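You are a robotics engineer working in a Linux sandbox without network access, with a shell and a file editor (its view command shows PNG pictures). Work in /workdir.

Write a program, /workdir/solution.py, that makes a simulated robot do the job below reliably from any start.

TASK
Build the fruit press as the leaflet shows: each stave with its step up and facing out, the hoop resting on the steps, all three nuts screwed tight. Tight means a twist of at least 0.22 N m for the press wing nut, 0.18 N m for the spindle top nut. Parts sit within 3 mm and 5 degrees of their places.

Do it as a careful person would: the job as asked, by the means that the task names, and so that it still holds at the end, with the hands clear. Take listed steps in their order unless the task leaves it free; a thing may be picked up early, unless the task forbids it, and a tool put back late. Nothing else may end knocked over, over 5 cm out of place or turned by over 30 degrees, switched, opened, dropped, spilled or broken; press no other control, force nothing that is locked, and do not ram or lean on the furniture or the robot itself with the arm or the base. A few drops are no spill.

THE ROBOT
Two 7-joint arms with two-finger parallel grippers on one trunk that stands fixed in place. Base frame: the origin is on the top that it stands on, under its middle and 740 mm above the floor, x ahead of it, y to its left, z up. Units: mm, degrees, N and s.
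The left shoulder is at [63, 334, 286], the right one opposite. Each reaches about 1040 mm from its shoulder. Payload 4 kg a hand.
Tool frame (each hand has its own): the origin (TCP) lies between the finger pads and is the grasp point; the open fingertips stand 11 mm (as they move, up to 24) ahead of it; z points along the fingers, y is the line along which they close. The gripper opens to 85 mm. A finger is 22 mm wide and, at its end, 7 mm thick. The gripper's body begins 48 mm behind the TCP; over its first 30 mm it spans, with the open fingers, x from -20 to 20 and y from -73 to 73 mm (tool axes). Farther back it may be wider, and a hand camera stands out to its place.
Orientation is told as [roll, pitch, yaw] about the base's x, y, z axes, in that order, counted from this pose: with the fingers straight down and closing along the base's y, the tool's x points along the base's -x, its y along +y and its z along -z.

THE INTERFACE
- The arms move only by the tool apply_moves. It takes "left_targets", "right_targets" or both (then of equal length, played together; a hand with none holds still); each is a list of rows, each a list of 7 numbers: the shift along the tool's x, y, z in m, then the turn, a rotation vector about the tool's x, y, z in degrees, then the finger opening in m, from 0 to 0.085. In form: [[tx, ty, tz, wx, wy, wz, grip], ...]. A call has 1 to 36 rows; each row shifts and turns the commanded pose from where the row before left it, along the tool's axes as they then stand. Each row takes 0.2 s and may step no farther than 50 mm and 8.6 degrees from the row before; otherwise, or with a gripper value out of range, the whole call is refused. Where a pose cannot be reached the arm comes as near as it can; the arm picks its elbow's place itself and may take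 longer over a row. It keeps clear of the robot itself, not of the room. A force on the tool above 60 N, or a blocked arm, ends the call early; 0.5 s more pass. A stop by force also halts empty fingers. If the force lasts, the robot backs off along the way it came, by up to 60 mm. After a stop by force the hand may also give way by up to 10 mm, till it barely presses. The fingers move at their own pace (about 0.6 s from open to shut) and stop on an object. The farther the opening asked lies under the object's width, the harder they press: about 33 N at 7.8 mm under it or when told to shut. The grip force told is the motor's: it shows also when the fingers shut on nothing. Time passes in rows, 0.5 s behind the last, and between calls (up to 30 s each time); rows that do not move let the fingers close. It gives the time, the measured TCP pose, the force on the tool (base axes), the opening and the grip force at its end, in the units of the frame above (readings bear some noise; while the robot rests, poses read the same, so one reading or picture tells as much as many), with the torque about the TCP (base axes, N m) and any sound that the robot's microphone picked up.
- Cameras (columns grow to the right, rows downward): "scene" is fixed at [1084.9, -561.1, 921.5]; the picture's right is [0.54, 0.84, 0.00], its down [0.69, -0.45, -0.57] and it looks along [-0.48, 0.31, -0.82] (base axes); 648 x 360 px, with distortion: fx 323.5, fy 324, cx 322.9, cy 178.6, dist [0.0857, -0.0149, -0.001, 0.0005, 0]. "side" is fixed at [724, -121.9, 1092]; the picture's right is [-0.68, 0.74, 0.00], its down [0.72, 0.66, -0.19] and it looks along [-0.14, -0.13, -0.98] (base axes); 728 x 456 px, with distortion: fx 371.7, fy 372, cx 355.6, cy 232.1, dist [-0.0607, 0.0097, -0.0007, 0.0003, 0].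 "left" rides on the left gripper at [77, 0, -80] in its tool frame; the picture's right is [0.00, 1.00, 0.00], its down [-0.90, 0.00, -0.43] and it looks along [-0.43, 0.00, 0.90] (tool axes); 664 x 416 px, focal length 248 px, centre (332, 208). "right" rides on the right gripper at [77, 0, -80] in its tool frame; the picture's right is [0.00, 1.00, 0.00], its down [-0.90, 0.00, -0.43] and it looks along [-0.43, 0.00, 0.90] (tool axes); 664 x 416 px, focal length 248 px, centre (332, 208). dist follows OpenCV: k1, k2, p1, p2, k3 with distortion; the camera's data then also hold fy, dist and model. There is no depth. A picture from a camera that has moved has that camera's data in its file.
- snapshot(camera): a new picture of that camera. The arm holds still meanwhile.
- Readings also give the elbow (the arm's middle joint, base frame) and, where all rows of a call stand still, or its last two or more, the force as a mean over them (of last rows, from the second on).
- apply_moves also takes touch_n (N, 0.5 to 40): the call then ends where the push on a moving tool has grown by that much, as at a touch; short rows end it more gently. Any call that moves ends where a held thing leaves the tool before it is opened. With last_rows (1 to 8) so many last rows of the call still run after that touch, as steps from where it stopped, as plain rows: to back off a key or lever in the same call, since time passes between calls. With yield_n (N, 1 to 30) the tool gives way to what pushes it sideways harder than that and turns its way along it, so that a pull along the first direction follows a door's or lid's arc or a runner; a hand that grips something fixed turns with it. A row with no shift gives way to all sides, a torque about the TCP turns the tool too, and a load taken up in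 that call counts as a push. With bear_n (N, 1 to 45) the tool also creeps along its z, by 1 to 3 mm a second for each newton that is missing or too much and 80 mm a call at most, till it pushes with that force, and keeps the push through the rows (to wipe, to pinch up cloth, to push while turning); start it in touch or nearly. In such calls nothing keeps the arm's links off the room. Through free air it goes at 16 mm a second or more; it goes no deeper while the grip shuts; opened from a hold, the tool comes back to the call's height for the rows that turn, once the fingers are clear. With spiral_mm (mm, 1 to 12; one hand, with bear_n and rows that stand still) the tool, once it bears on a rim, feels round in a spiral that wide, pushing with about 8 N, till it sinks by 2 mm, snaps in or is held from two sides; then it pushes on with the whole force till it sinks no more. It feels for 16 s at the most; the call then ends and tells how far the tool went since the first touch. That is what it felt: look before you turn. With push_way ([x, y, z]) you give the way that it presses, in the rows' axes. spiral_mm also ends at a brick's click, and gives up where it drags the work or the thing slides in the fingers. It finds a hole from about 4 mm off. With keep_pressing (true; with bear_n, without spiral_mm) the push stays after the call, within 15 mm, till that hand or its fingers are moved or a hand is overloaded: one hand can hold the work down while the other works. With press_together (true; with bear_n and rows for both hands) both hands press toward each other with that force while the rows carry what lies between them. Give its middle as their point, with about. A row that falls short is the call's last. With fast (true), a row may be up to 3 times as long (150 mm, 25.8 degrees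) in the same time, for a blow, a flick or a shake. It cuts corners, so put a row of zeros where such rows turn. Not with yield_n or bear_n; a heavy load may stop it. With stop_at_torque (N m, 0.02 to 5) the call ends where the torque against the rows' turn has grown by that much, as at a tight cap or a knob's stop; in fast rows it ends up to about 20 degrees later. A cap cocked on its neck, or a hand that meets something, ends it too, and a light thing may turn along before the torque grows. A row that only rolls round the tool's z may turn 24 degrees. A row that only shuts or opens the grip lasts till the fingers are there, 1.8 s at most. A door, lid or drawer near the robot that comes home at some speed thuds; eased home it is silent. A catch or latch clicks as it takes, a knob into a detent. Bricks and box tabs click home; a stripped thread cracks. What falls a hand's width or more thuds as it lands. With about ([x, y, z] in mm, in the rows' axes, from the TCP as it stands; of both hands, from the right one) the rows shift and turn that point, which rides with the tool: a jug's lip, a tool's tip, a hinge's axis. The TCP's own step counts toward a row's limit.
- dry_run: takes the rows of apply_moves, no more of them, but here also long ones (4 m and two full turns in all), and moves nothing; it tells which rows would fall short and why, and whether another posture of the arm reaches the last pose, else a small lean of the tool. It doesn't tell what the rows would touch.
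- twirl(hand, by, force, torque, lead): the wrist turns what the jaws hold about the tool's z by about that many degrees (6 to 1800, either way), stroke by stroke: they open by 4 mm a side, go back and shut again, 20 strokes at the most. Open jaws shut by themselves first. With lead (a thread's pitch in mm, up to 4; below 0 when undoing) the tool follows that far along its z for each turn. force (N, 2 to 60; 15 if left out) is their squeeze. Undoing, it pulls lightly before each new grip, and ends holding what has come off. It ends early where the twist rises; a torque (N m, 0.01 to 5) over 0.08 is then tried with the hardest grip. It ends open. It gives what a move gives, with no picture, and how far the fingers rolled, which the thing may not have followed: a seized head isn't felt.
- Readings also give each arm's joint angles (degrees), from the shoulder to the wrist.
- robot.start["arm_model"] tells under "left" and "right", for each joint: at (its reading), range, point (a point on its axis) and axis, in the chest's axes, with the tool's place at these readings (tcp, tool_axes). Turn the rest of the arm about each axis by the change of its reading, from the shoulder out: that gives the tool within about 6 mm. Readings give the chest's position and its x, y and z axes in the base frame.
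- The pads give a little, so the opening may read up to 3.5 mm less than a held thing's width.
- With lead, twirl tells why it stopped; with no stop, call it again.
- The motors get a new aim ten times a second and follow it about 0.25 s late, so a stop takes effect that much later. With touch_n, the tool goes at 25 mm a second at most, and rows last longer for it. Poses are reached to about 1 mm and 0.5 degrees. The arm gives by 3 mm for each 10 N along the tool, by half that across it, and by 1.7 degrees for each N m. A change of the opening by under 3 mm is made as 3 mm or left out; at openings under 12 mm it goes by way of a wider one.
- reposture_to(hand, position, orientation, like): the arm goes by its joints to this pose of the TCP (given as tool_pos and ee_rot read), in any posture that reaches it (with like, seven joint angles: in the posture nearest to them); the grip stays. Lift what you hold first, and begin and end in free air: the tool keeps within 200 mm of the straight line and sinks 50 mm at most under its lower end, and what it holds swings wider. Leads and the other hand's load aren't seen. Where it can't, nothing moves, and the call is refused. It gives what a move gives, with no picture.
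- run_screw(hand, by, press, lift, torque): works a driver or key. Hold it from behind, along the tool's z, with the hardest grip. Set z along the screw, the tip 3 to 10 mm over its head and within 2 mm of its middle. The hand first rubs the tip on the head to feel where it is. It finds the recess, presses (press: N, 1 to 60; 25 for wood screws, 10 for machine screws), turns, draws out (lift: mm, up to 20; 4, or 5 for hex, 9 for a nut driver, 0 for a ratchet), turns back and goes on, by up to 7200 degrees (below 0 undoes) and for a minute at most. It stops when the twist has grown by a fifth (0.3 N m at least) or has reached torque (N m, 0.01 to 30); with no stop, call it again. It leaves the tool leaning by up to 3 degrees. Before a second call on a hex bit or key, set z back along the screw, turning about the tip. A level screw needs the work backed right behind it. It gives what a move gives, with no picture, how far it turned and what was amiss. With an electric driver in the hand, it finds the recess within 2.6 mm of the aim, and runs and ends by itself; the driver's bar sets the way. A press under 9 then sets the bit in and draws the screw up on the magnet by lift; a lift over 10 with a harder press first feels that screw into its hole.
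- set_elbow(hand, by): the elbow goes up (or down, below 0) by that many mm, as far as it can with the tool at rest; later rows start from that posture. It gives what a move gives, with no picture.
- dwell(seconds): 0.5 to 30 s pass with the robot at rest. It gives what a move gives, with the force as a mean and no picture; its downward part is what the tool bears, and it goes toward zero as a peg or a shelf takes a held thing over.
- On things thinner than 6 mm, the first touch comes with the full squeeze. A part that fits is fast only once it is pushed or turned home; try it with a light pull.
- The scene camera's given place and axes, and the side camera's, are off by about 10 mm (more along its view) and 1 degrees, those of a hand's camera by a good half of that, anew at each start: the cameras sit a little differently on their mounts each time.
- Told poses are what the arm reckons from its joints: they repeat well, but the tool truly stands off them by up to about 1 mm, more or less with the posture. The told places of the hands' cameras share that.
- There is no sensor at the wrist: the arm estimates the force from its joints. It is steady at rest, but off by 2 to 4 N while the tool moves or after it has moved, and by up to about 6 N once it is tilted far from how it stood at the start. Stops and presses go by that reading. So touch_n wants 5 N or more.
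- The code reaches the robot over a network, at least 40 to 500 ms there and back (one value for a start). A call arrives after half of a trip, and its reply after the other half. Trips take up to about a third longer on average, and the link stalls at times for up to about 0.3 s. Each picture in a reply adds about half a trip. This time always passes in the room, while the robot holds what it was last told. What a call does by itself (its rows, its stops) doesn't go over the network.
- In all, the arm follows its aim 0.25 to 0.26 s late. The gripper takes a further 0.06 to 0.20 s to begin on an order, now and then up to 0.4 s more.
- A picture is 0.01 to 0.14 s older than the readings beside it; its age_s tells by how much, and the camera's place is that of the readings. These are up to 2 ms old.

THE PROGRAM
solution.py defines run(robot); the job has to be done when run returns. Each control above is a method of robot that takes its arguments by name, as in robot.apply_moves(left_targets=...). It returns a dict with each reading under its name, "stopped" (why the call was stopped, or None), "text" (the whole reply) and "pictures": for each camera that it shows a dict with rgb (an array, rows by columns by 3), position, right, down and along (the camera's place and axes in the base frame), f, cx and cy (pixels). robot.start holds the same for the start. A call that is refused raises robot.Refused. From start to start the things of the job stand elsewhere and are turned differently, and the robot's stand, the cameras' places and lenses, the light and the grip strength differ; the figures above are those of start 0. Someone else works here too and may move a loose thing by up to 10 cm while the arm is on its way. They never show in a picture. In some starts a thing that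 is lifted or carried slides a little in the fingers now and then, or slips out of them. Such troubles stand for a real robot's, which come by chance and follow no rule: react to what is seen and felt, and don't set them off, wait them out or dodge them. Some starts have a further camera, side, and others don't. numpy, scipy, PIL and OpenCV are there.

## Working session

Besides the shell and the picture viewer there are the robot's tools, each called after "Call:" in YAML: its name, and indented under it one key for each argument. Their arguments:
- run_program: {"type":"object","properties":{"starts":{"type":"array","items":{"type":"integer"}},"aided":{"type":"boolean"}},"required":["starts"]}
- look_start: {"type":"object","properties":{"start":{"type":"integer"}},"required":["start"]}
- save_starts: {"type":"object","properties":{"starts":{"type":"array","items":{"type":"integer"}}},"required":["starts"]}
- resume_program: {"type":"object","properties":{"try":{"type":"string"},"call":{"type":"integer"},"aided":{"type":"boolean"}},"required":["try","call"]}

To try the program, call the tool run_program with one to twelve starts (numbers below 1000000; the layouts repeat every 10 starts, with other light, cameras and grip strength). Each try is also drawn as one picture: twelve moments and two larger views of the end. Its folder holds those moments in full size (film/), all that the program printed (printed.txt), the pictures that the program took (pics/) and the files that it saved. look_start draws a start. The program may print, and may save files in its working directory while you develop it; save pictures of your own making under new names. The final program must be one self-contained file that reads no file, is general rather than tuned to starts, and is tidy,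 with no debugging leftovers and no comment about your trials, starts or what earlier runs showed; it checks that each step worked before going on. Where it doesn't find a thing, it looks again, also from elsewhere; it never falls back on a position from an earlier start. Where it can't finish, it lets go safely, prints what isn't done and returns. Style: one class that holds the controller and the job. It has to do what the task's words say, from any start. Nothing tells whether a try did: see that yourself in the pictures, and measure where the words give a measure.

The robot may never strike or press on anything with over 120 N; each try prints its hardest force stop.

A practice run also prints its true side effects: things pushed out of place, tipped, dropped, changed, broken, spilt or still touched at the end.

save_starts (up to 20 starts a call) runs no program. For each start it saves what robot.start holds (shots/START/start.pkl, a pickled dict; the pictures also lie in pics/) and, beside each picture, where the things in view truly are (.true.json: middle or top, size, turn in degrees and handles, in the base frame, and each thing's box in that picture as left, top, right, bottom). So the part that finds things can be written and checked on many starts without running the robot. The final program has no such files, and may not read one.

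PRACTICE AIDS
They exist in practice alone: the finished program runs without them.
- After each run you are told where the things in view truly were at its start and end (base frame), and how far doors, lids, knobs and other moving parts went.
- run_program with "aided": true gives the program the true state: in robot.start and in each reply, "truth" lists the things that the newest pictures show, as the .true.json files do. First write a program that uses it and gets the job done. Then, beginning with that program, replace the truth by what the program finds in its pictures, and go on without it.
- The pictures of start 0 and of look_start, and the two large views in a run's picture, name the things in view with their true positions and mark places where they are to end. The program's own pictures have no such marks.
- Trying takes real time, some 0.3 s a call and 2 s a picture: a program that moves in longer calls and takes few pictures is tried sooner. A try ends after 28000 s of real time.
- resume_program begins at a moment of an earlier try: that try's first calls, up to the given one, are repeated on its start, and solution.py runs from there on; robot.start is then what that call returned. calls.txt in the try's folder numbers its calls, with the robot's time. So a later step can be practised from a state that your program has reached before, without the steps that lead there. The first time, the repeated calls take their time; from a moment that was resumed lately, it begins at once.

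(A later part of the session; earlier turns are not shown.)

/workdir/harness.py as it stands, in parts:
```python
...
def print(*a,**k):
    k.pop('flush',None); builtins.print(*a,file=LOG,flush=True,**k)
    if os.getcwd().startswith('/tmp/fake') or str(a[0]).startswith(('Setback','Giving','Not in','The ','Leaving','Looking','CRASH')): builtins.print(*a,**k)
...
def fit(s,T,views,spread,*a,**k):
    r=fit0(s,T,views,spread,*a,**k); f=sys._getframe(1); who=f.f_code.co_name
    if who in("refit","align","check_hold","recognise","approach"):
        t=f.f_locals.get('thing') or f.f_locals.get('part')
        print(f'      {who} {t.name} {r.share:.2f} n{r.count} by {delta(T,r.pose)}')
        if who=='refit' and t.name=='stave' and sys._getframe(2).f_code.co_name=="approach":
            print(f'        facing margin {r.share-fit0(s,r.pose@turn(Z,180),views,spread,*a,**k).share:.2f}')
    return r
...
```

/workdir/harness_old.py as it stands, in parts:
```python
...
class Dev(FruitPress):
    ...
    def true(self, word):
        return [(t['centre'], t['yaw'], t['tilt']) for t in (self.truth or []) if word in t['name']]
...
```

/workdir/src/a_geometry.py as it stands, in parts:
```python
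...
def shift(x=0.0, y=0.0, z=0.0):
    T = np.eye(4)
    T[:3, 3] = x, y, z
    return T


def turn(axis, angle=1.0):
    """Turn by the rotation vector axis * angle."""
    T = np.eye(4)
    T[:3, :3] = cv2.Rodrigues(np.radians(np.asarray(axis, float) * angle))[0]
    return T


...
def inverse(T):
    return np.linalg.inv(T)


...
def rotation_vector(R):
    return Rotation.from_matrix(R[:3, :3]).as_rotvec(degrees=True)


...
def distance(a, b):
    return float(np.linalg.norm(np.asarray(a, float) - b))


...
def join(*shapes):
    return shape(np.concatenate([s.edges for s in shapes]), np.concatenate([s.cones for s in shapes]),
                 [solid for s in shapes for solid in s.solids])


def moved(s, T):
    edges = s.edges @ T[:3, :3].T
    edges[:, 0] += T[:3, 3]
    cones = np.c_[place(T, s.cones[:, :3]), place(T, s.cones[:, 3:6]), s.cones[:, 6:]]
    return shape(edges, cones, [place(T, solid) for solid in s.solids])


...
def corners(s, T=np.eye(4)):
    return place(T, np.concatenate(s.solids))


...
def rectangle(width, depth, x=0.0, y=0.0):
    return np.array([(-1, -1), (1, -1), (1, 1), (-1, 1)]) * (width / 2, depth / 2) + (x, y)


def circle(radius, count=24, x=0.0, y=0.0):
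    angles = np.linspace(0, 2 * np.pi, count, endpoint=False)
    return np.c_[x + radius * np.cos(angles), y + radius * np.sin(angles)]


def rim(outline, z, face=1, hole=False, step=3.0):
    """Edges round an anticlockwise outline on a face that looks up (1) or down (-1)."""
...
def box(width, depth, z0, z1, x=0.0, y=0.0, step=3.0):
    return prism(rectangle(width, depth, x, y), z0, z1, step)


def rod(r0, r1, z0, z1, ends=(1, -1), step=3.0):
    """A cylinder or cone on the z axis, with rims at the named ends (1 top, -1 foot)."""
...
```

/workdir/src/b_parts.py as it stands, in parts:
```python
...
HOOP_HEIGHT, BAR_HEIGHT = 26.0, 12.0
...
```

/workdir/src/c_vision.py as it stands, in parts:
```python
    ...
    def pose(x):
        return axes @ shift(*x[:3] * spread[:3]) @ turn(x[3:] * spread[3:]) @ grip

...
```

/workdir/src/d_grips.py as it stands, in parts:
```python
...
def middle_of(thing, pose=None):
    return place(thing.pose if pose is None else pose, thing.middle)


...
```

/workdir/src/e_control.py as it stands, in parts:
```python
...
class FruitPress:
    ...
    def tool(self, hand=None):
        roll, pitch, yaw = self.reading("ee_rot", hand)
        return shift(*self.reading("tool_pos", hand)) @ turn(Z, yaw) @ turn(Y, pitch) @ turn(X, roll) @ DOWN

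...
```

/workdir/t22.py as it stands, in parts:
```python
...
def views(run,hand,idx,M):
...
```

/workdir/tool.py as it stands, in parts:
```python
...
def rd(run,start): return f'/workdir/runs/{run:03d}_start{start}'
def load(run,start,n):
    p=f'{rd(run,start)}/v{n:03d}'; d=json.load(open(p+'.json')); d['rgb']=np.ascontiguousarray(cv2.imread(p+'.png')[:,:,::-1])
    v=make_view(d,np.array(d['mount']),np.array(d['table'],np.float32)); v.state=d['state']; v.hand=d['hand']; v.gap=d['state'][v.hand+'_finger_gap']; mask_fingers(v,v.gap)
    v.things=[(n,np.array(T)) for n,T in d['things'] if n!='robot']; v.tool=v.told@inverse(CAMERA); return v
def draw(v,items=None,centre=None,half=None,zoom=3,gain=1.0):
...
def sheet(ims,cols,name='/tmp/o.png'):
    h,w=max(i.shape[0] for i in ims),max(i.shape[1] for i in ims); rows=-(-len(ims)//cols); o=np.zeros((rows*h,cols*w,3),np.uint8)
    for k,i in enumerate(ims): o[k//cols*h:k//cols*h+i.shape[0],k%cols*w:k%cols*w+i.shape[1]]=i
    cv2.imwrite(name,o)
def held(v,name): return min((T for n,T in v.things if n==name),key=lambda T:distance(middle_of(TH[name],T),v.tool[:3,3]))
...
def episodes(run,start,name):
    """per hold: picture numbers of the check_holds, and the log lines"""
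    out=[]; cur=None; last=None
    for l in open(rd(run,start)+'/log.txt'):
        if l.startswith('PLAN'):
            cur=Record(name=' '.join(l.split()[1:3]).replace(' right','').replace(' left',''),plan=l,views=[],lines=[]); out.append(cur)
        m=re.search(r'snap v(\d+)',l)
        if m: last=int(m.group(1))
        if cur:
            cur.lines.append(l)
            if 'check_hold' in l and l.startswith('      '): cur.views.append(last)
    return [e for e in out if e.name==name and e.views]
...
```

View /tmp/o.png

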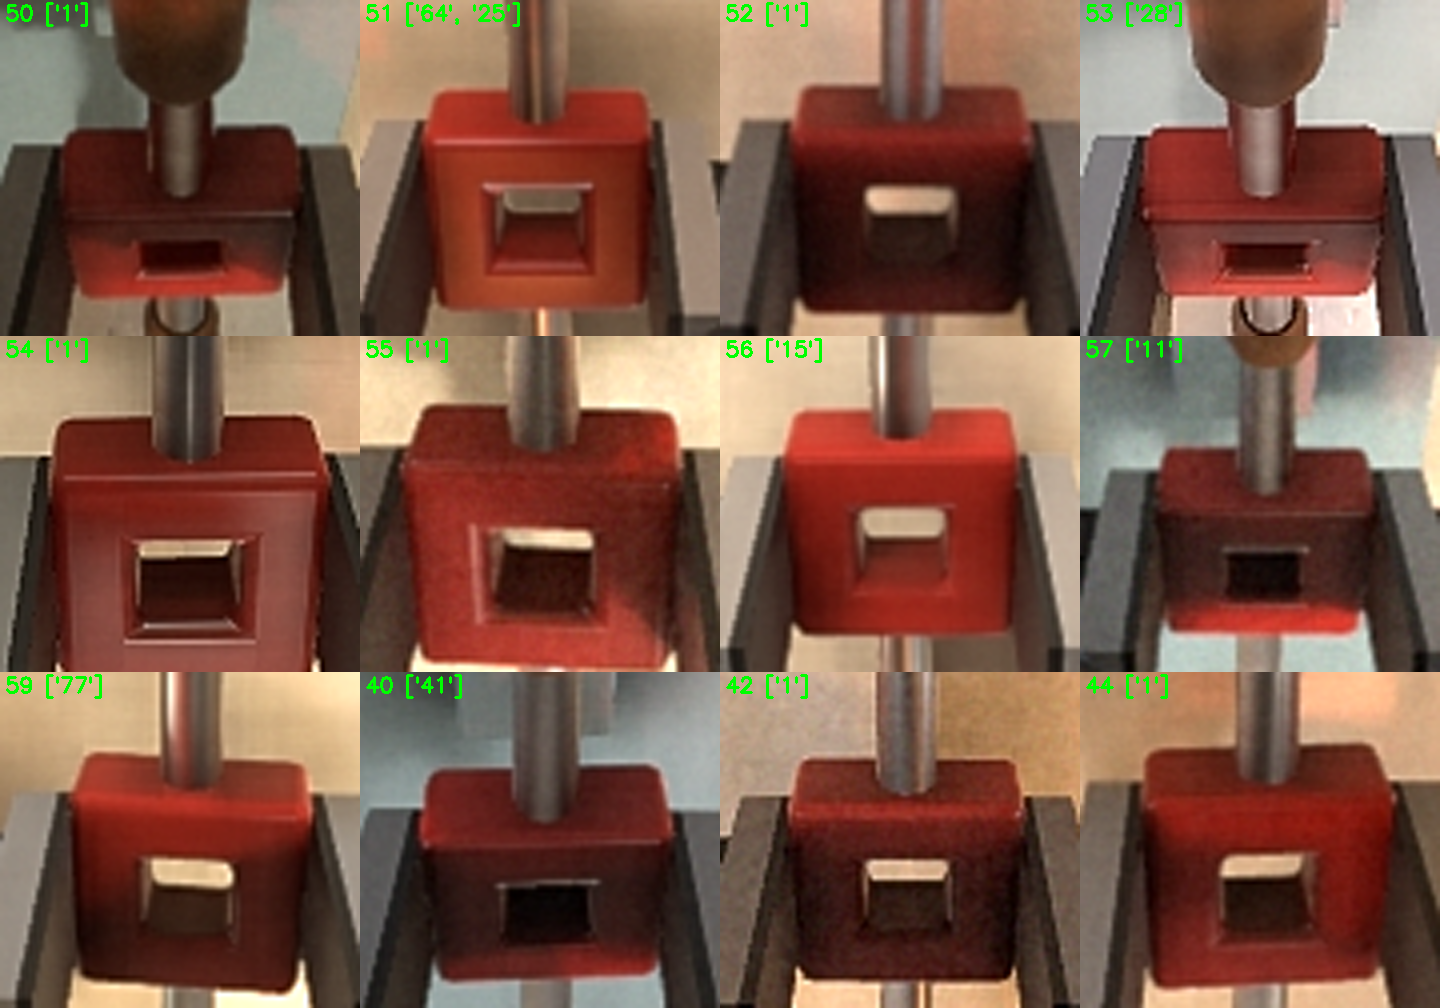

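```bash
cd /workdir && ls shots/1 shots/1/pics | head -30; python - <<'E'
import json,glob
for s in range(10):
    f=sorted(glob.glob(f'shots/{s}/**/*scene*.true.json',recursive=True))[0]
    d=json.load(open(f)); d=d if isinstance(d,list) else d.get('things',d)
    if s==0: print([t.get('name') for t in d]); 
    for t in d:
        if 'bar' in t.get('name','') or (s<1 and 'hoop' in t.get('name','')): print(s,t)
E
ls runs/022_start54 | grep -v "^v\|^at"; ls start0/pics
```

```text
shots/1:
pics
start.pkl

shots/1/pics:
000_left.json
000_left.png
000_left.true.json
000_right.json
000_right.png
000_right.true.json
000_scene.json
000_scene.png
000_scene.true.json
000_side.json
000_side.png
000_side.true.json
['fruit press base', 'slotted foot ring', 'oak press stave', 'oak press stave', 'oak press stave', 'oak press stave', 'oak press stave', 'oak press stave', 'oak press stave', 'oak press stave', 'oak press stave', 'oak press stave', 'press basket hoop', 'pressing plunger', 'press beam with spindle', 'press turning bar']
0 {'name': 'press basket hoop', 'centre': [776.0, -316.0, 21.0], 'size': [112.0, 112.0, 26.0], 'yaw': 3.0, 'tilt': 0, 'foot_top_z': [8.0, 34.0], 'box': [320, 225, 358, 264]}
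0 {'name': 'press turning bar', 'centre': [265.0, -335.0, 24.0], 'size': [130.0, 28.0, 12.0], 'yaw': 0.0, 'tilt': 0, 'foot_top_z': [18.0, 30.0], 'box': [245, 126, 264, 150]}
1 {'name': 'press turning bar', 'centre': [197.0, -352.0, 14.0], 'size': [130.0, 28.0, 12.0], 'yaw': -9.0, 'tilt': 0, 'foot_top_z': [8.0, 20.0], 'box': [204, 170, 228, 189]}
2 {'name': 'press turning bar', 'centre': [258.0, -350.0, 14.0], 'size': [130.0, 28.0, 12.0], 'yaw': 36.0, 'tilt': 0, 'foot_top_z': [8.0, 20.0], 'box': [202, 155, 242, 165]}
3 {'name': 'press turning bar', 'centre': [257.0, -333.0, 24.0], 'size': [130.0, 28.0, 12.0], 'yaw': -5.0, 'tilt': 0, 'foot_top_z': [18.0, 30.0], 'box': [242, 124, 254, 148]}
4 {'name': 'press turning bar', 'centre': [249.0, -349.0, 20.0], 'size': [130.0, 28.0, 12.0], 'yaw': -102.0, 'tilt': 23, 'foot_top_z': [3.0, 38.0], 'box': [200, 143, 240, 161]}
5 {'name': 'press turning bar', 'centre': [323.0, -390.0, 14.0], 'size': [130.0, 28.0, 12.0], 'yaw': 158.0, 'tilt': 90, 'foot_top_z': [0.0, 28.0], 'box': [240, 137, 247, 163]}
6 {'name': 'press turning bar', 'centre': [384.0, -151.0, 14.0], 'size': [130.0, 28.0, 12.0], 'yaw': 42.0, 'tilt': 90, 'foot_top_z': [0.0, 28.0], 'box': [240, 147, 260, 173]}
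7 {'name': 'press turning bar', 'centre': [267.0, -321.0, 24.0], 'size': [130.0, 28.0, 12.0], 'yaw': -1.0, 'tilt': 0, 'foot_top_z': [18.0, 30.0], 'box': [236, 131, 254, 151]}
8 {'name': 'press turning bar', 'centre': [237.0, -348.0, 20.0], 'size': [130.0, 28.0, 12.0], 'yaw': -124.0, 'tilt': 17, 'foot_top_z': [-1.0, 40.0], 'box': [233, 122, 265, 129]}
9 {'name': 'press turning bar', 'centre': [298.0, -217.0, 14.0], 'size': [130.0, 28.0, 12.0], 'yaw': 56.0, 'tilt': 0, 'foot_top_z': [8.0, 20.0], 'box': [205, 169, 238, 187]}
calls.txt
film
film.png
log.txt
pics
printed.txt
solution.py
000_left.json
000_left.png
000_right.json
000_right.png
000_scene.json
000_scene.png
000_side.json
000_side.png
```

```bash
cd /workdir && python - <<'E'
import json,glob,collections
C=collections.defaultdict(set)
for f in glob.glob('shots/*/pics/*.true.json'):
    d=json.load(open(f)); d=d if isinstance(d,list) else d.get('things',d)
    for t in d: C[t['name']].add(t.get('tilt'))
for k,v in C.items(): print(k,sorted(v,key=str))
d=json.load(open('shots/1/pics/000_scene.true.json')); print(type(d), d.keys() if isinstance(d,dict) else '')
E
cat runs/022_start54/printed.txt | tail -20; ls runs/022_start54/film; ls runs/022_start54/pics | head -5; head -5 runs/022_start54/calls.txt
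```

```text
fruit press base [0]
slotted foot ring [0]
oak press stave [0]
press basket hoop [0, 5]
pressing plunger [0, 10, 11, 9]
press beam with spindle [0]
press turning bar [0, 17, 23, 90]
<class 'dict'> dict_keys(['time_s', 'things'])
Setback with the stave: the hand was stopped on its way.
Setback with the wing nut: the fingers did not get hold of it.
Setback with the wing nut: the fingers did not get hold of it.
Setback with the wing nut: the fingers did not get hold of it.
Setback with the wing nut: the fingers did not get hold of it.
The press is built and its three nuts are tight.
00_0s.png
01_45s.png
02_145s.png
03_216s.png
04_302s.png
05_426s.png
06_663s.png
07_925s.png
08_1157s.png
09_1380s.png
10_1703s.png
11_1933s.png
000_left.json
000_left.png
000_right.json
000_right.png
000_scene.json
1 2.6 s apply_moves
2 4.0 s apply_moves
3 8.3 s apply_moves
4 10.0 s reposture_to
5 10.8 s apply_moves
```

View /workdir/runs/022_start54/film.png

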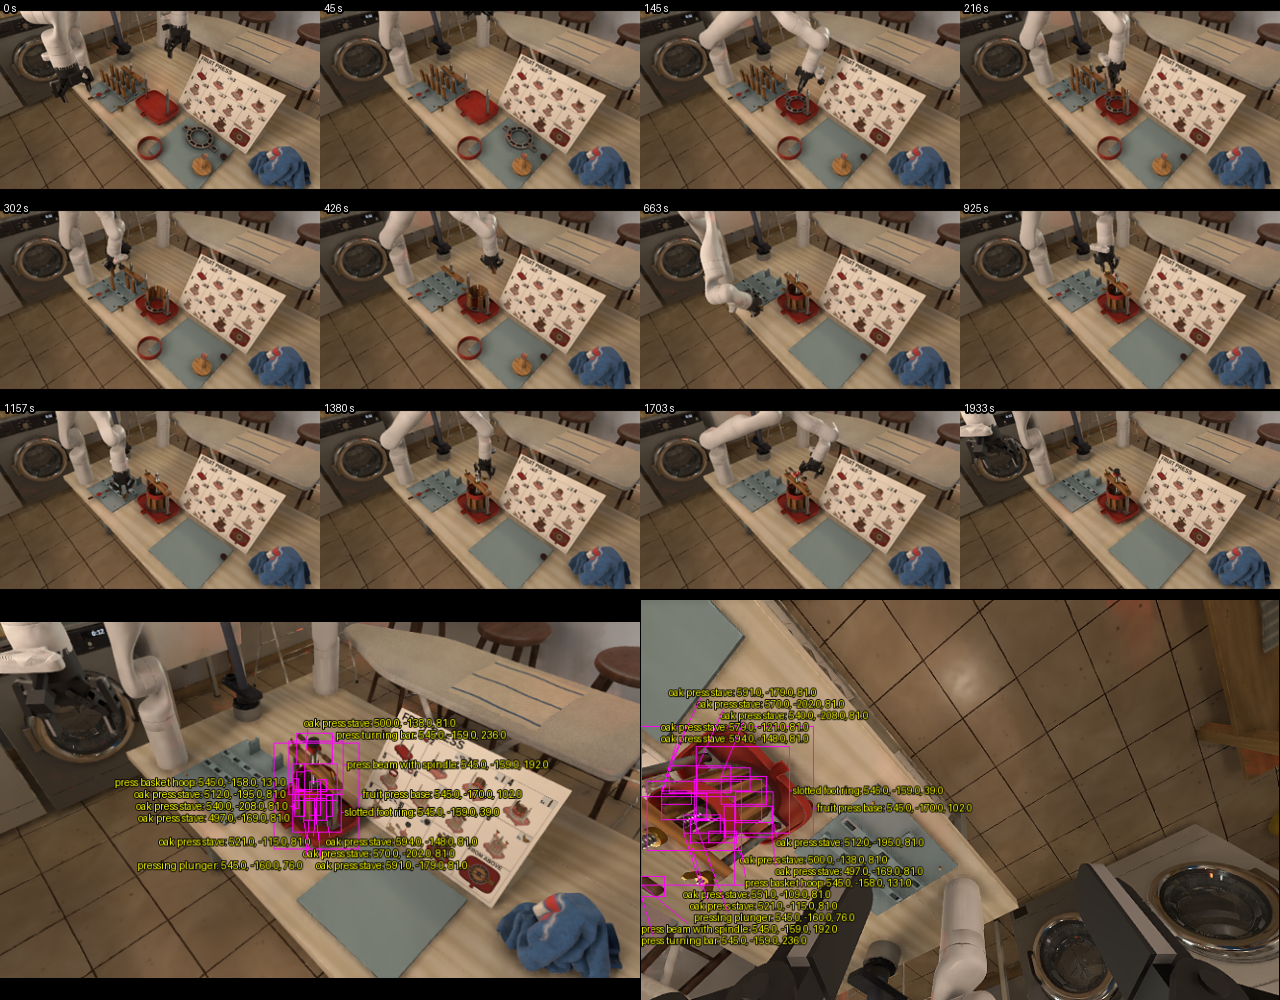

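```bash
cd /workdir && export OMP_NUM_THREADS=1 && grep -h "PLAN bar\|EXAMINED bar" runs/022_start5[13456]/log.txt runs/021_start4[478]/log.txt | cut -c1-190; cat > t37.py <<'E'
from tool import *
ims=[]
for run,s in ((22,54),(22,55),(22,56),(21,44),(22,53),(21,48)):
    L=open(rd(run,s)+'/log.txt').read(); L=L[L.index('==== bar'):]; L=L[:L.index('fit_in.travel')]
    ns=[int(n) for n in re.findall(r'snap v(\d+)',L)]
    ns=(ns[:4]+ns[-4:]) if len(ns)>8 else ns+[None]*(8-len(ns))
    for n in ns:
        if n is None: ims.append(np.zeros((200,200,3),np.uint8)); continue
        v=load(run,s,n); T=held(v,'bar'); c=middle_of(TH['bar'],T); h=int(24*v.focal[0]/distance(c,v.pose[:3,3]))
        im=cv2.resize(draw(v,[],c,h,4,1.6),(200,200)); cv2.putText(im,f"{s} {n}",(5,15),0,.5,(0,255,0),1); ims.append(im)
sheet(ims,8)
E
python t37.py
```

```text
EXAMINED bar True [196.9, -352.6, 8.0] rpy [-0.0, 0.0, -9.0]
PLAN bar right final False score -16.4 w27.6 grip [0.0, 21.0, 27.9] rpy [0.0, -45.0, -90.0] tilt 45->45 to [379.3, 59.1, 0.0] rpy [0.0, 0.0, 90.0] 1.3s
EXAMINED bar True [379.8, 57.9, 0.0] rpy [-0.0, 0.0, -91.0]
PLAN bar right final True score 2.9 w27.6 grip [0.0, 0.0, 25.9] rpy [0.0, 0.0, 180.0] tilt 0->0 to [559.3, -160.9, 230.5] rpy [0.0, 0.0, 0.3] 0.4s
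EXAMINED bar True [257.1, -333.9, 18.0] rpy [0.0, 0.0, 175.0]
PLAN bar right final True score 0.7 w27.6 grip [10.0, 0.0, 23.3] rpy [0.0, -30.0, 180.0] tilt 30->30 to [554.9, -159.5, 230.5] rpy [0.0, 0.0, 179.4] 0.3s
EXAMINED bar True [250.4, -345.9, 15.3] rpy [26.4, 5.0, -101.0]
PLAN bar right final False score -14.0 w27.6 grip [0.0, 19.6, 26.5] rpy [0.0, -45.0, -90.0] tilt 19->45 to [386.6, 42.7, 0.0] rpy [0.0, 0.0, 90.0] 0.7s
EXAMINED bar True [384.5, 43.4, 0.0] rpy [-0.0, -0.0, 90.8]
PLAN bar right final True score 2.8 w27.6 grip [0.0, 0.0, 25.9] rpy [0.0, 0.0, 0.0] tilt 0->0 to [546.6, -157.3, 230.5] rpy [0.0, 0.0, 174.4] 0.5s
EXAMINED bar True [320.2, -395.8, 13.8] rpy [90.0, 0.0, 157.8]
PLAN bar right final False score -13.9 w27.6 grip [0.0, 19.6, 26.5] rpy [0.0, 45.0, 90.0] tilt 45->45 to [370.4, 50.3, 0.0] rpy [0.0, 0.0, -120.0] 1.2s
EXAMINED bar True [372.0, 49.6, 0.7] rpy [2.6, -0.3, 59.1]
PLAN bar right final True score 2.5 w27.6 grip [0.0, 0.0, 25.9] rpy [0.0, 0.0, 0.0] tilt 3->0 to [550.4, -169.7, 230.5] rpy [0.0, 0.0, 179.9] 0.6s
EXAMINED bar True [380.0, -146.1, 13.8] rpy [90.0, 0.0, 42.2]
PLAN bar left final False score -15.1 w27.6 grip [0.0, 19.6, 26.5] rpy [0.0, 45.0, 90.0] tilt 45->45 to [427.4, -47.1, 0.0] rpy [0.0, 0.0, 120.0] 2.0s
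EXAMINED bar True [429.7, -47.5, 0.0] rpy [0.0, 0.0, -59.3]
PLAN bar left final True score 3.1 w27.6 grip [0.0, 0.0, 25.9] rpy [0.0, 0.0, 0.0] tilt 0->0 to [367.4, 132.9, 230.5] rpy [0.0, 0.0, 41.8] 0.3s
EXAMINED bar True [251.4, -348.0, 15.7] rpy [27.5, 5.6, -101.7]
PLAN bar right final False score -13.8 w27.6 grip [0.0, 19.6, 26.5] rpy [0.0, -45.0, -90.0] tilt 18->45 to [449.7, 52.4, 0.0] rpy [0.0, 0.0, 30.0] 0.5s
EXAMINED bar True [449.6, 53.5, 0.9] rpy [-3.6, -0.1, 30.9]
PLAN bar right final True score 2.7 w27.6 grip [0.0, 0.0, 25.9] rpy [0.0, 0.0, 0.0] tilt 4->0 to [549.7, -167.6, 230.5] rpy [0.0, 0.0, 179.7] 0.3s
EXAMINED bar True [267.4, -319.9, 18.0] rpy [0.0, 0.0, 179.2]
PLAN bar right final True score -1.0 w27.6 grip [5.7, 0.0, 27.2] rpy [0.0, -15.0, 180.0] tilt 15->15 to [551.6, -181.3, 230.5] rpy [0.0, 0.0, 170.0] 0.4s
EXAMINED bar True [237.7, -346.8, 12.8] rpy [-10.9, -9.6, 55.7]
PLAN bar right final False score -15.1 w27.6 grip [0.0, 14.9, 30.2] rpy [0.0, -30.0, -90.0] tilt 21->30 to [388.6, 54.8, 0.0] rpy [0.0, 0.0, -90.0] 0.8s
EXAMINED bar True [384.1, 55.4, 1.0] rpy [-4.1, 0.1, -90.1]
PLAN bar right final True score 2.6 w27.6 grip [0.0, 0.0, 25.9] rpy [0.0, 0.0, 0.0] tilt 4->0 to [548.6, -165.2, 230.5] rpy [0.0, 0.0, 178.5] 0.3s
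```

View /tmp/o.png

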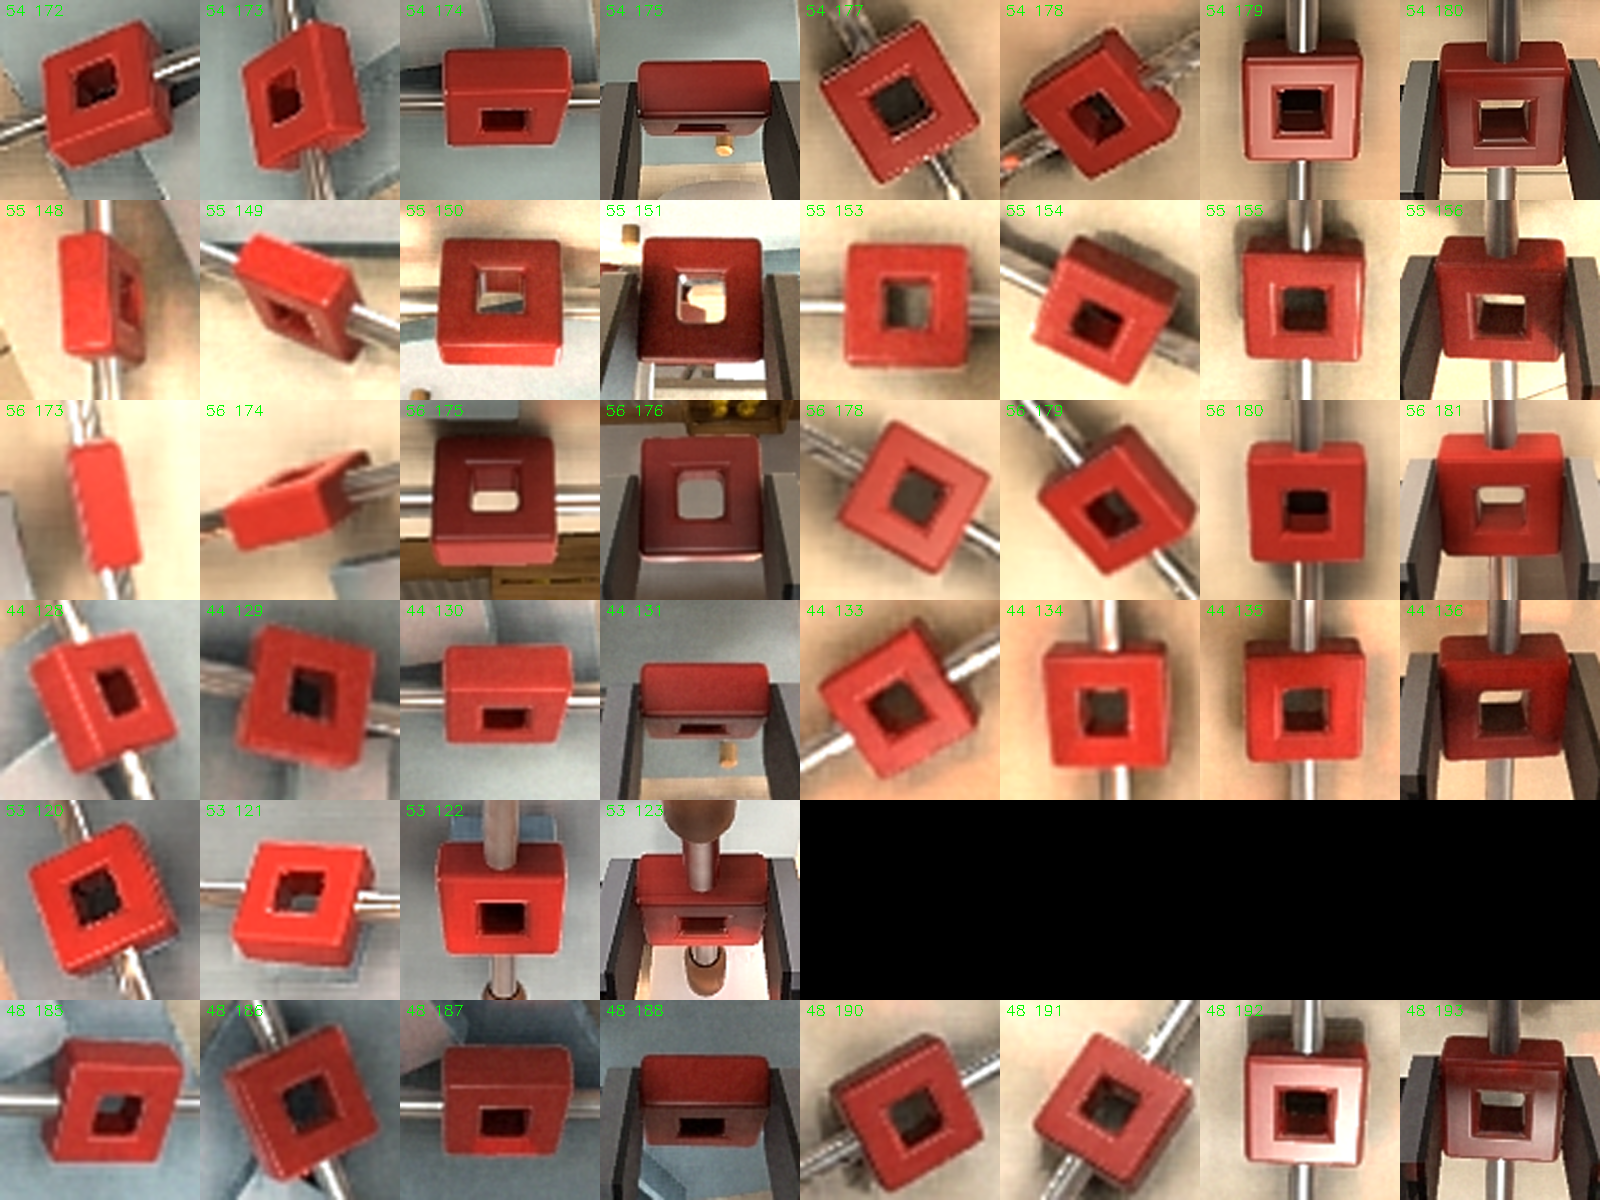

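```bash
cd /workdir && export OMP_NUM_THREADS=1 && cat > t37.py <<'E'
from tool import *
ims=[]
for run,s in ((22,54),(22,52),(22,56),(21,48),(22,59),(22,51)):
    e=[e for e in episodes(run,s,'bar') if 'final True' in e.plan][0]
    v=load(run,s,e.views[0]); T=held(v,'bar')
    ims.append(draw(v,[(TH['bar'].shape,T)],T[:3,3]+(0,0,14),(42,150),3,1.4))
sheet(ims,6)
E
python t37.py
```

```text
(no output)
```

View /tmp/o.png

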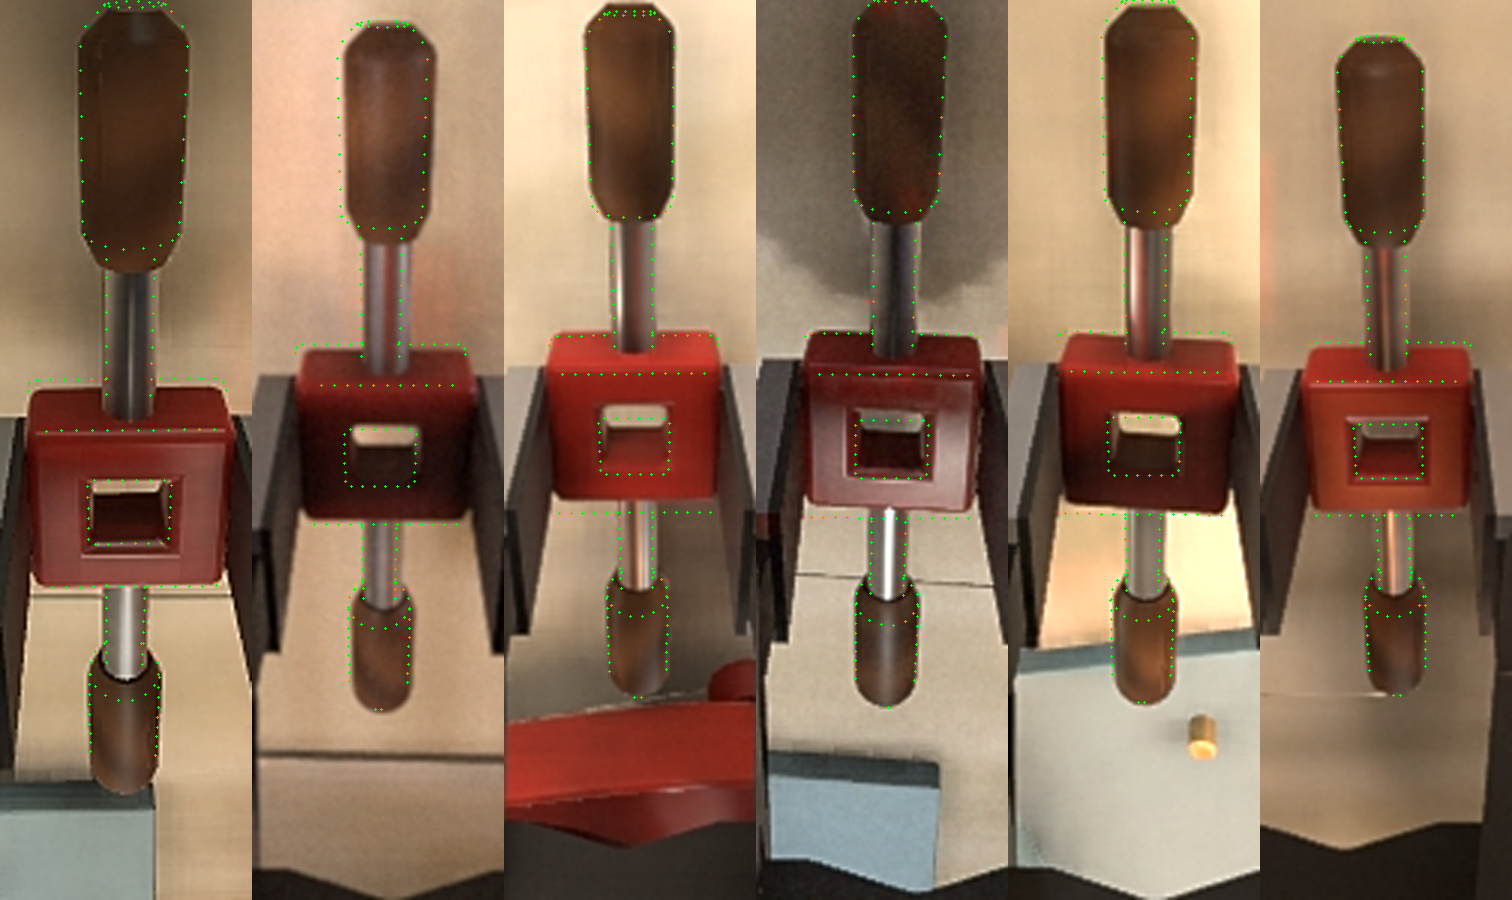

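```bash
cd /workdir && export OMP_NUM_THREADS=1 && cat > t44.py <<'E'
from tool import *
data=[]
for run,ss in ((22,(50,51,52,53,54,55,56,57,59)),(21,(40,42,44,47,48))):
  for s in ss:
    e=[e for e in episodes(run,s,'bar') if 'final True' in e.plan][0]
    for n in e.views[:2]:
        v=load(run,s,n); v0=load(run,s,e.views[0]); data.append((v,v.tool@inverse(v0.tool)@held(v0,'bar')))
def mk(a=35,b=39,w=27.6,e=0,h=11.2,d=0,L=65,c=62,r=5.85):
    arm = join(rod(3, 3, 14, a, ends=()), rod(3.4,r,a,b,ends=(-1,)),rod(r, r, b, c, ends=()), rod(r, 3.35, c, L, ends=(1,)))
    holes = [rim(rectangle(h, h), z, face, hole=True, step=2) for z, face in ((BAR_HEIGHT-d, 1), (d, -1))]
    return join(box(w, w, e, BAR_HEIGHT-e, step=2), *holes,*[moved(arm, shift(z=BAR_HEIGHT / 2) @ turn(Y, a)) for a in (90, -90)])
def ev(s):
    R=[]
    for v,T in data:
        r=fit(s,T,[v],(0.5,0.4,1,0.5,2.5,0.5),(5,3,2,1.5),(),v.tool); D=inverse(v.tool)@r.pose@inverse(T)@v.tool
        R.append([r.share,*(v.tool[:3,:3].T@(r.pose-T)[:3,3]),rotation_vector(D)[1]])
    R=np.array(R); return R[:,0].mean(),R[:,1:].mean(0),R[:,1:].std(0)
np.set_printoptions(precision=2)
print('old',ev(TH['bar'].shape))
P=dict(a=35,b=39,w=27.6,e=0,h=11.2,d=0,L=65,c=62,r=5.85); best=ev(mk(**P)); print(best)
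for rnd in range(2):
  for k,vals in dict(a=(34,35,36,37),b=(38,39,40),w=(26.8,27.2,27.6),e=(0,.3,.6),h=(10.6,11.2,14.2),L=(64,64.5,65,65.5),c=(61,62,63),r=(5.7,5.85,6)).items():
    for x in vals:
        r=ev(mk(**{**P,k:x}))
        if r[0]>best[0]: best=r; P[k]=x
  print(P,best)
E
python t44.py
```

```text
old (np.float64(0.4327169059597752), array([0.34, 0.14, 0.12, 0.59]), array([0.61, 0.28, 0.67, 1.25]))
(np.float64(0.4351525237107162), array([0.18, 0.13, 0.16, 0.17]), array([0.47, 0.29, 0.61, 0.99]))
{'a': 37, 'b': 38, 'w': 26.8, 'e': 0.3, 'h': 10.6, 'd': 0, 'L': 65, 'c': 62, 'r': 6} (np.float64(0.5095848618216751), array([0.17, 0.13, 0.25, 0.55]), array([0.55, 0.3 , 0.36, 1.13]))
{'a': 36, 'b': 39, 'w': 26.8, 'e': 0.6, 'h': 10.6, 'd': 0, 'L': 65, 'c': 62, 'r': 6} (np.float64(0.516509328215835), array([0.05, 0.14, 0.09, 0.12]), array([0.48, 0.3 , 0.43, 0.7 ]))
```

```bash
cd /workdir && export OMP_NUM_THREADS=1 && cat > t45.py <<'E'
from tool import *
data=[];ims=[]
for run,ss in ((22,(50,51,53,54,56,57)),(21,(40,42,44,47,48))):
  for s in ss:
    es=[e for e in episodes(run,s,'top nut') if 'final True' in e.plan]
    if not es: continue
    e=es[0]
    for n in e.views[:2]:
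        v=load(run,s,n); v0=load(run,s,e.views[0]); data.append((v,v.tool@inverse(v0.tool)@held(v0,'top nut')))
    v,T=data[-2]; im=draw(v,[(TH['top nut'].shape,T)],middle_of(TH['top nut'],T),(48,48),4,2.0); cv2.putText(im,f"{s} {v.gap}",(5,15),0,.5,(0,255,0),1); ims.append(im)
sheet(ims,4)
def mk(r=13.4,z0=4.4,z1=16.6,rc=8,zc=0,rb=3.8):
    b=join(*[rim(circle(rb, 16), z, face, hole=True) for z, face in ((z1, 1), (0, -1))])
    return join(rod(r,r,z0,z1, step=1.5), rod(rc,rc,zc,z0, ends=(-1,), step=1.5), b)
def ev(s):
    R=[]
    for v,T in data:
        r=fit(s,T,[v],(0.5,0.4,1,0.5,2.5,0.5),(5,3,2,1.5),(),v.tool); D=inverse(v.tool)@r.pose@inverse(T)@v.tool
        R.append([r.share,*(v.tool[:3,:3].T@(r.pose-T)[:3,3]),rotation_vector(D)[1]])
    R=np.array(R); return R[:,0].mean().round(3),np.median(R[:,1:],0),R[:,1:].std(0)
np.set_printoptions(precision=2)
P=dict(r=13.4,z0=4.4,z1=16.6,rb=3.8); best=ev(mk(**P)); print(best)
for rnd in range(2):
  for k,vals in dict(r=(13.2,13.4,13.6,13.8,14),z0=(3.4,3.9,4.4,4.9,5.4),z1=(15.6,16.1,16.6,17.1,17.6),rb=(2.6,3,3.4,3.8,4.2,4.6,5)).items():
    for x in vals:
        r=ev(mk(**{**P,k:x}))
        if r[0]>best[0]: best=r; P[k]=x
  print(P,best)
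E
python t45.py
```

```text
(np.float64(0.38), array([0.21, 0.01, 0.23, 0.42]), array([0.77, 0.1 , 0.54, 1.45]))
{'r': 13.2, 'z0': 5.4, 'z1': 16.6, 'rb': 4.2} (np.float64(0.574), array([0.53, 0.07, 0.03, 1.48]), array([0.96, 0.16, 0.49, 1.86]))
{'r': 13.2, 'z0': 5.4, 'z1': 16.6, 'rb': 4.2} (np.float64(0.574), array([0.53, 0.07, 0.03, 1.48]), array([0.96, 0.16, 0.49, 1.86]))
```

View /tmp/o.png

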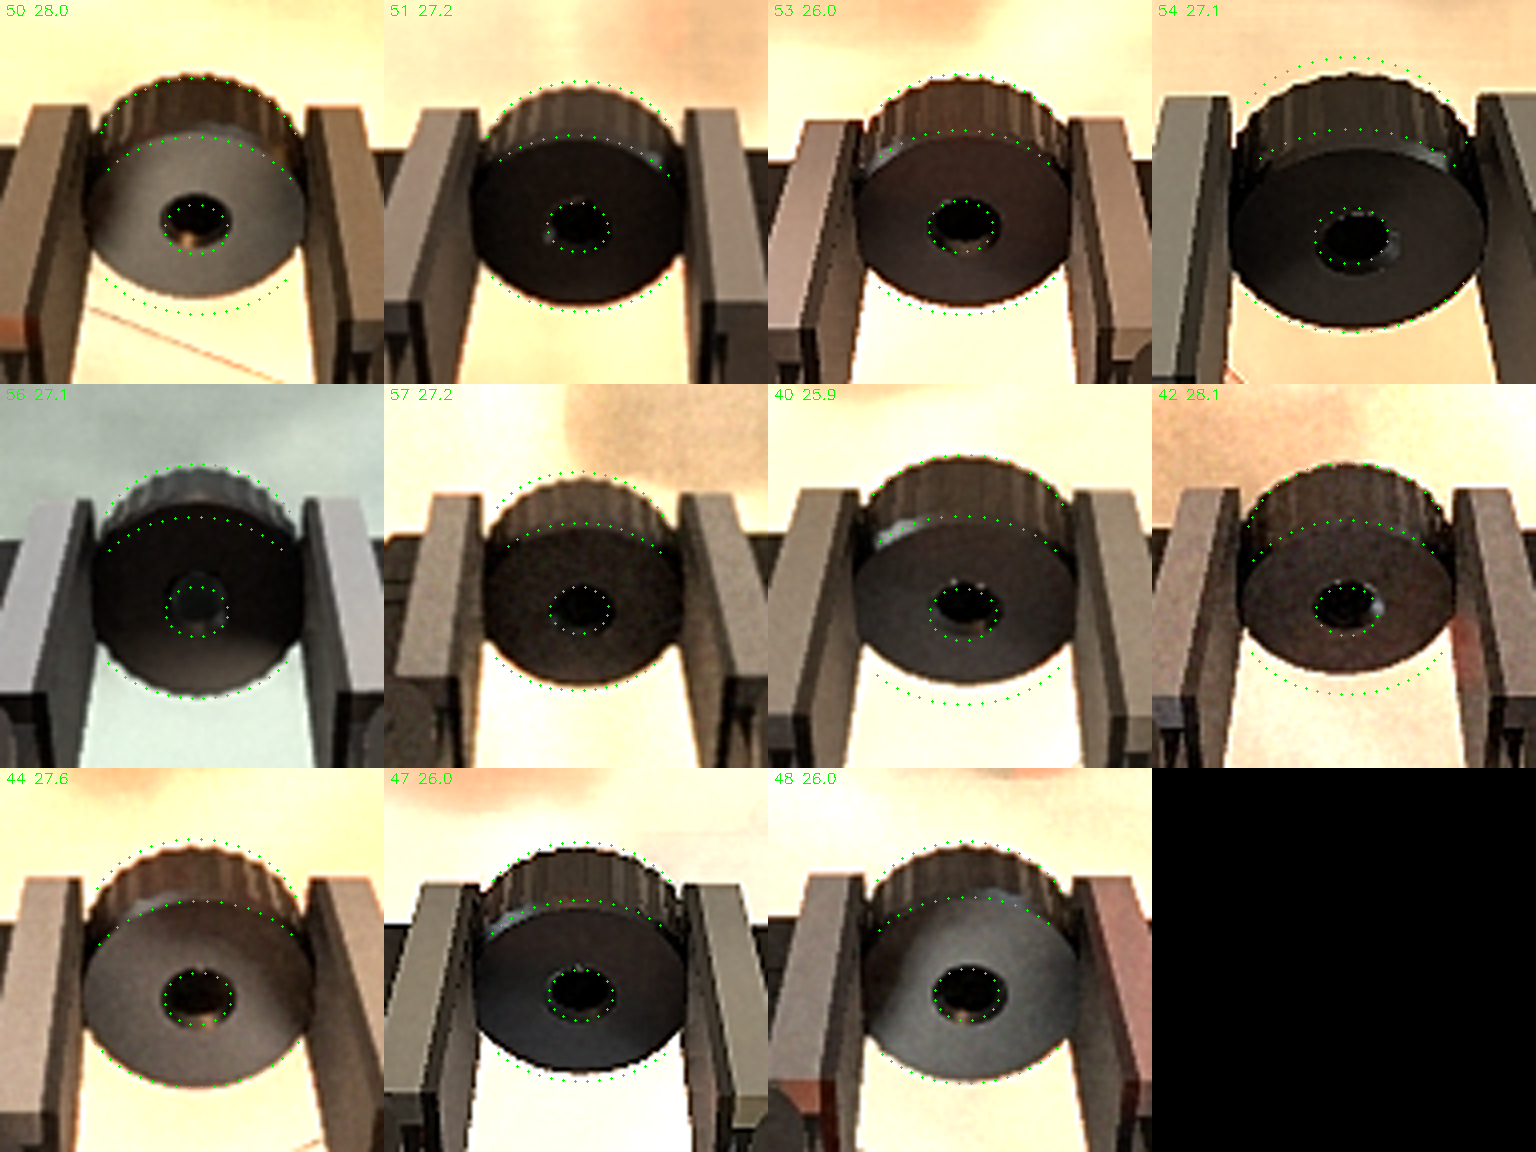

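```bash
cd /workdir && export OMP_NUM_THREADS=1 && cat > t45.py <<'E'
from tool import *
data=[];pairs=[]
for run,ss in ((22,(50,51,52,53,54,56,57)),(21,(40,42,44,47,48))):
  for s in ss:
    for e in episodes(run,s,'top nut'):
      if 'final True' in e.plan:
        for n in e.views[:2]:
            v=load(run,s,n); v0=load(run,s,e.views[0]); data.append((v,v.tool@inverse(v0.tool)@held(v0,'top nut')))
      vs=[load(run,s,e.views[0]-k) for k in (1,2,3)]; T=held(vs[0],'top nut'); pairs.append((vs,T,s))
def mk(r=13.2,z0=5.4,z1=16.6,rc=8,zc=0,rb=4.2,ct=0,cb=0):
    b=join(*[rim(circle(rb, 16), z, face, hole=True) for z, face in ((z1, 1), (zc, -1))])
    body=[rod(r,r,z0+cb,z1-ct,ends=[e for e,c in((1,ct),(-1,cb)) if not c],step=1.5)]
    if ct: body.append(rod(r,r-ct,z1-ct,z1,ends=(1,-1),step=1.5))
    if cb: body.append(rod(r-cb,r,z0,z0+cb,ends=(1,-1),step=1.5))
    return join(*body, rod(rc,rc,zc,z0, ends=(-1,), step=1.5), b)
def ev(s,loud=False):
    R=[];Q=[]
    for v,T in data:
        r=fit(s,T,[v],(0.5,0.4,1,0.5,2.5,0.5),(5,3,2,1.5),(),v.tool); D=inverse(v.tool)@r.pose@inverse(T)@v.tool
        R.append([r.share,*(v.tool[:3,:3].T@(r.pose-T)[:3,3]),rotation_vector(D)[1]])
    for vs,T,st in pairs:
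        r=fit(s,T,vs,(3,3,3,5,5,5),(5,3,2,1.5)); Q.append([r.share,r.pose[2,2],corners(s,r.pose)[:,2].min()])
        if loud: print(st,np.array(Q[-1]))
    R=np.array(R); Q=np.array(Q); return ((R[:,0].mean()+Q[:,0].mean())/2).round(3),Q[:,0].mean().round(3),np.median(R[:,1:],0),R[:,1:].std(0)
np.set_printoptions(precision=2)
print(ev(TH['top nut'].shape))
P=dict(r=13.2,z0=5.4,z1=16.6,rb=4.2,rc=8,zc=0,ct=0,cb=0); best=ev(mk(**P)); print(best)
for rnd in range(2):
  for k,vals in dict(r=(12.9,13.1,13.3,13.5),z0=(4.9,5.4,5.9,6.4),rb=(4,4.3,4.6),rc=(7.5,8,8.5,9),zc=(-1,-.5,0,.5,1)).items():
    for x in vals:
        r=ev(mk(**{**P,k:x}))
        if r[0]>best[0]: best=r; P[k]=x
  print(P,best)
ev(mk(**P),True)
E
python t45.py
```

```text
(np.float64(0.458), np.float64(0.537), array([0.21, 0.01, 0.23, 0.42]), array([0.77, 0.1 , 0.54, 1.45]))
(np.float64(0.547), np.float64(0.521), array([0.53, 0.07, 0.03, 1.48]), array([0.96, 0.16, 0.49, 1.86]))
{'r': 13.3, 'z0': 5.9, 'z1': 16.6, 'rb': 4.3, 'rc': 9, 'zc': 0, 'ct': 0, 'cb': 0} (np.float64(0.559), np.float64(0.54), array([ 0.94,  0.06, -0.1 ,  2.28]), array([1.09, 0.17, 0.52, 2.06]))
{'r': 13.5, 'z0': 6.4, 'z1': 16.6, 'rb': 4.3, 'rc': 9, 'zc': -0.5, 'ct': 0, 'cb': 0} (np.float64(0.571), np.float64(0.593), array([ 0.99,  0.05, -0.  ,  1.92]), array([0.95, 0.16, 0.54, 1.64]))
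50 [0.78 1.   8.13]
50 [ 0.61  1.   -1.16]
51 [0.55 1.   7.56]
51 [ 0.65  1.   -1.18]
53 [0.59 1.   7.39]
53 [ 0.61  1.   -0.16]
54 [0.48 1.   6.6 ]
54 [ 0.48  1.   -1.34]
56 [0.54 1.   5.83]
57 [0.58 1.   6.02]
57 [ 0.61  1.   -2.26]
40 [0.61 1.   6.49]
40 [ 0.55  1.   -1.32]
42 [ 0.51  0.67 -1.15]
42 [ 0.5   1.   -2.94]
44 [0.58 1.   6.86]
44 [ 0.64  1.   -1.98]
47 [0.64 1.   7.56]
47 [ 0.64  1.   -1.21]
48 [0.6  1.   7.26]
48 [ 0.72  1.   -1.09]
```

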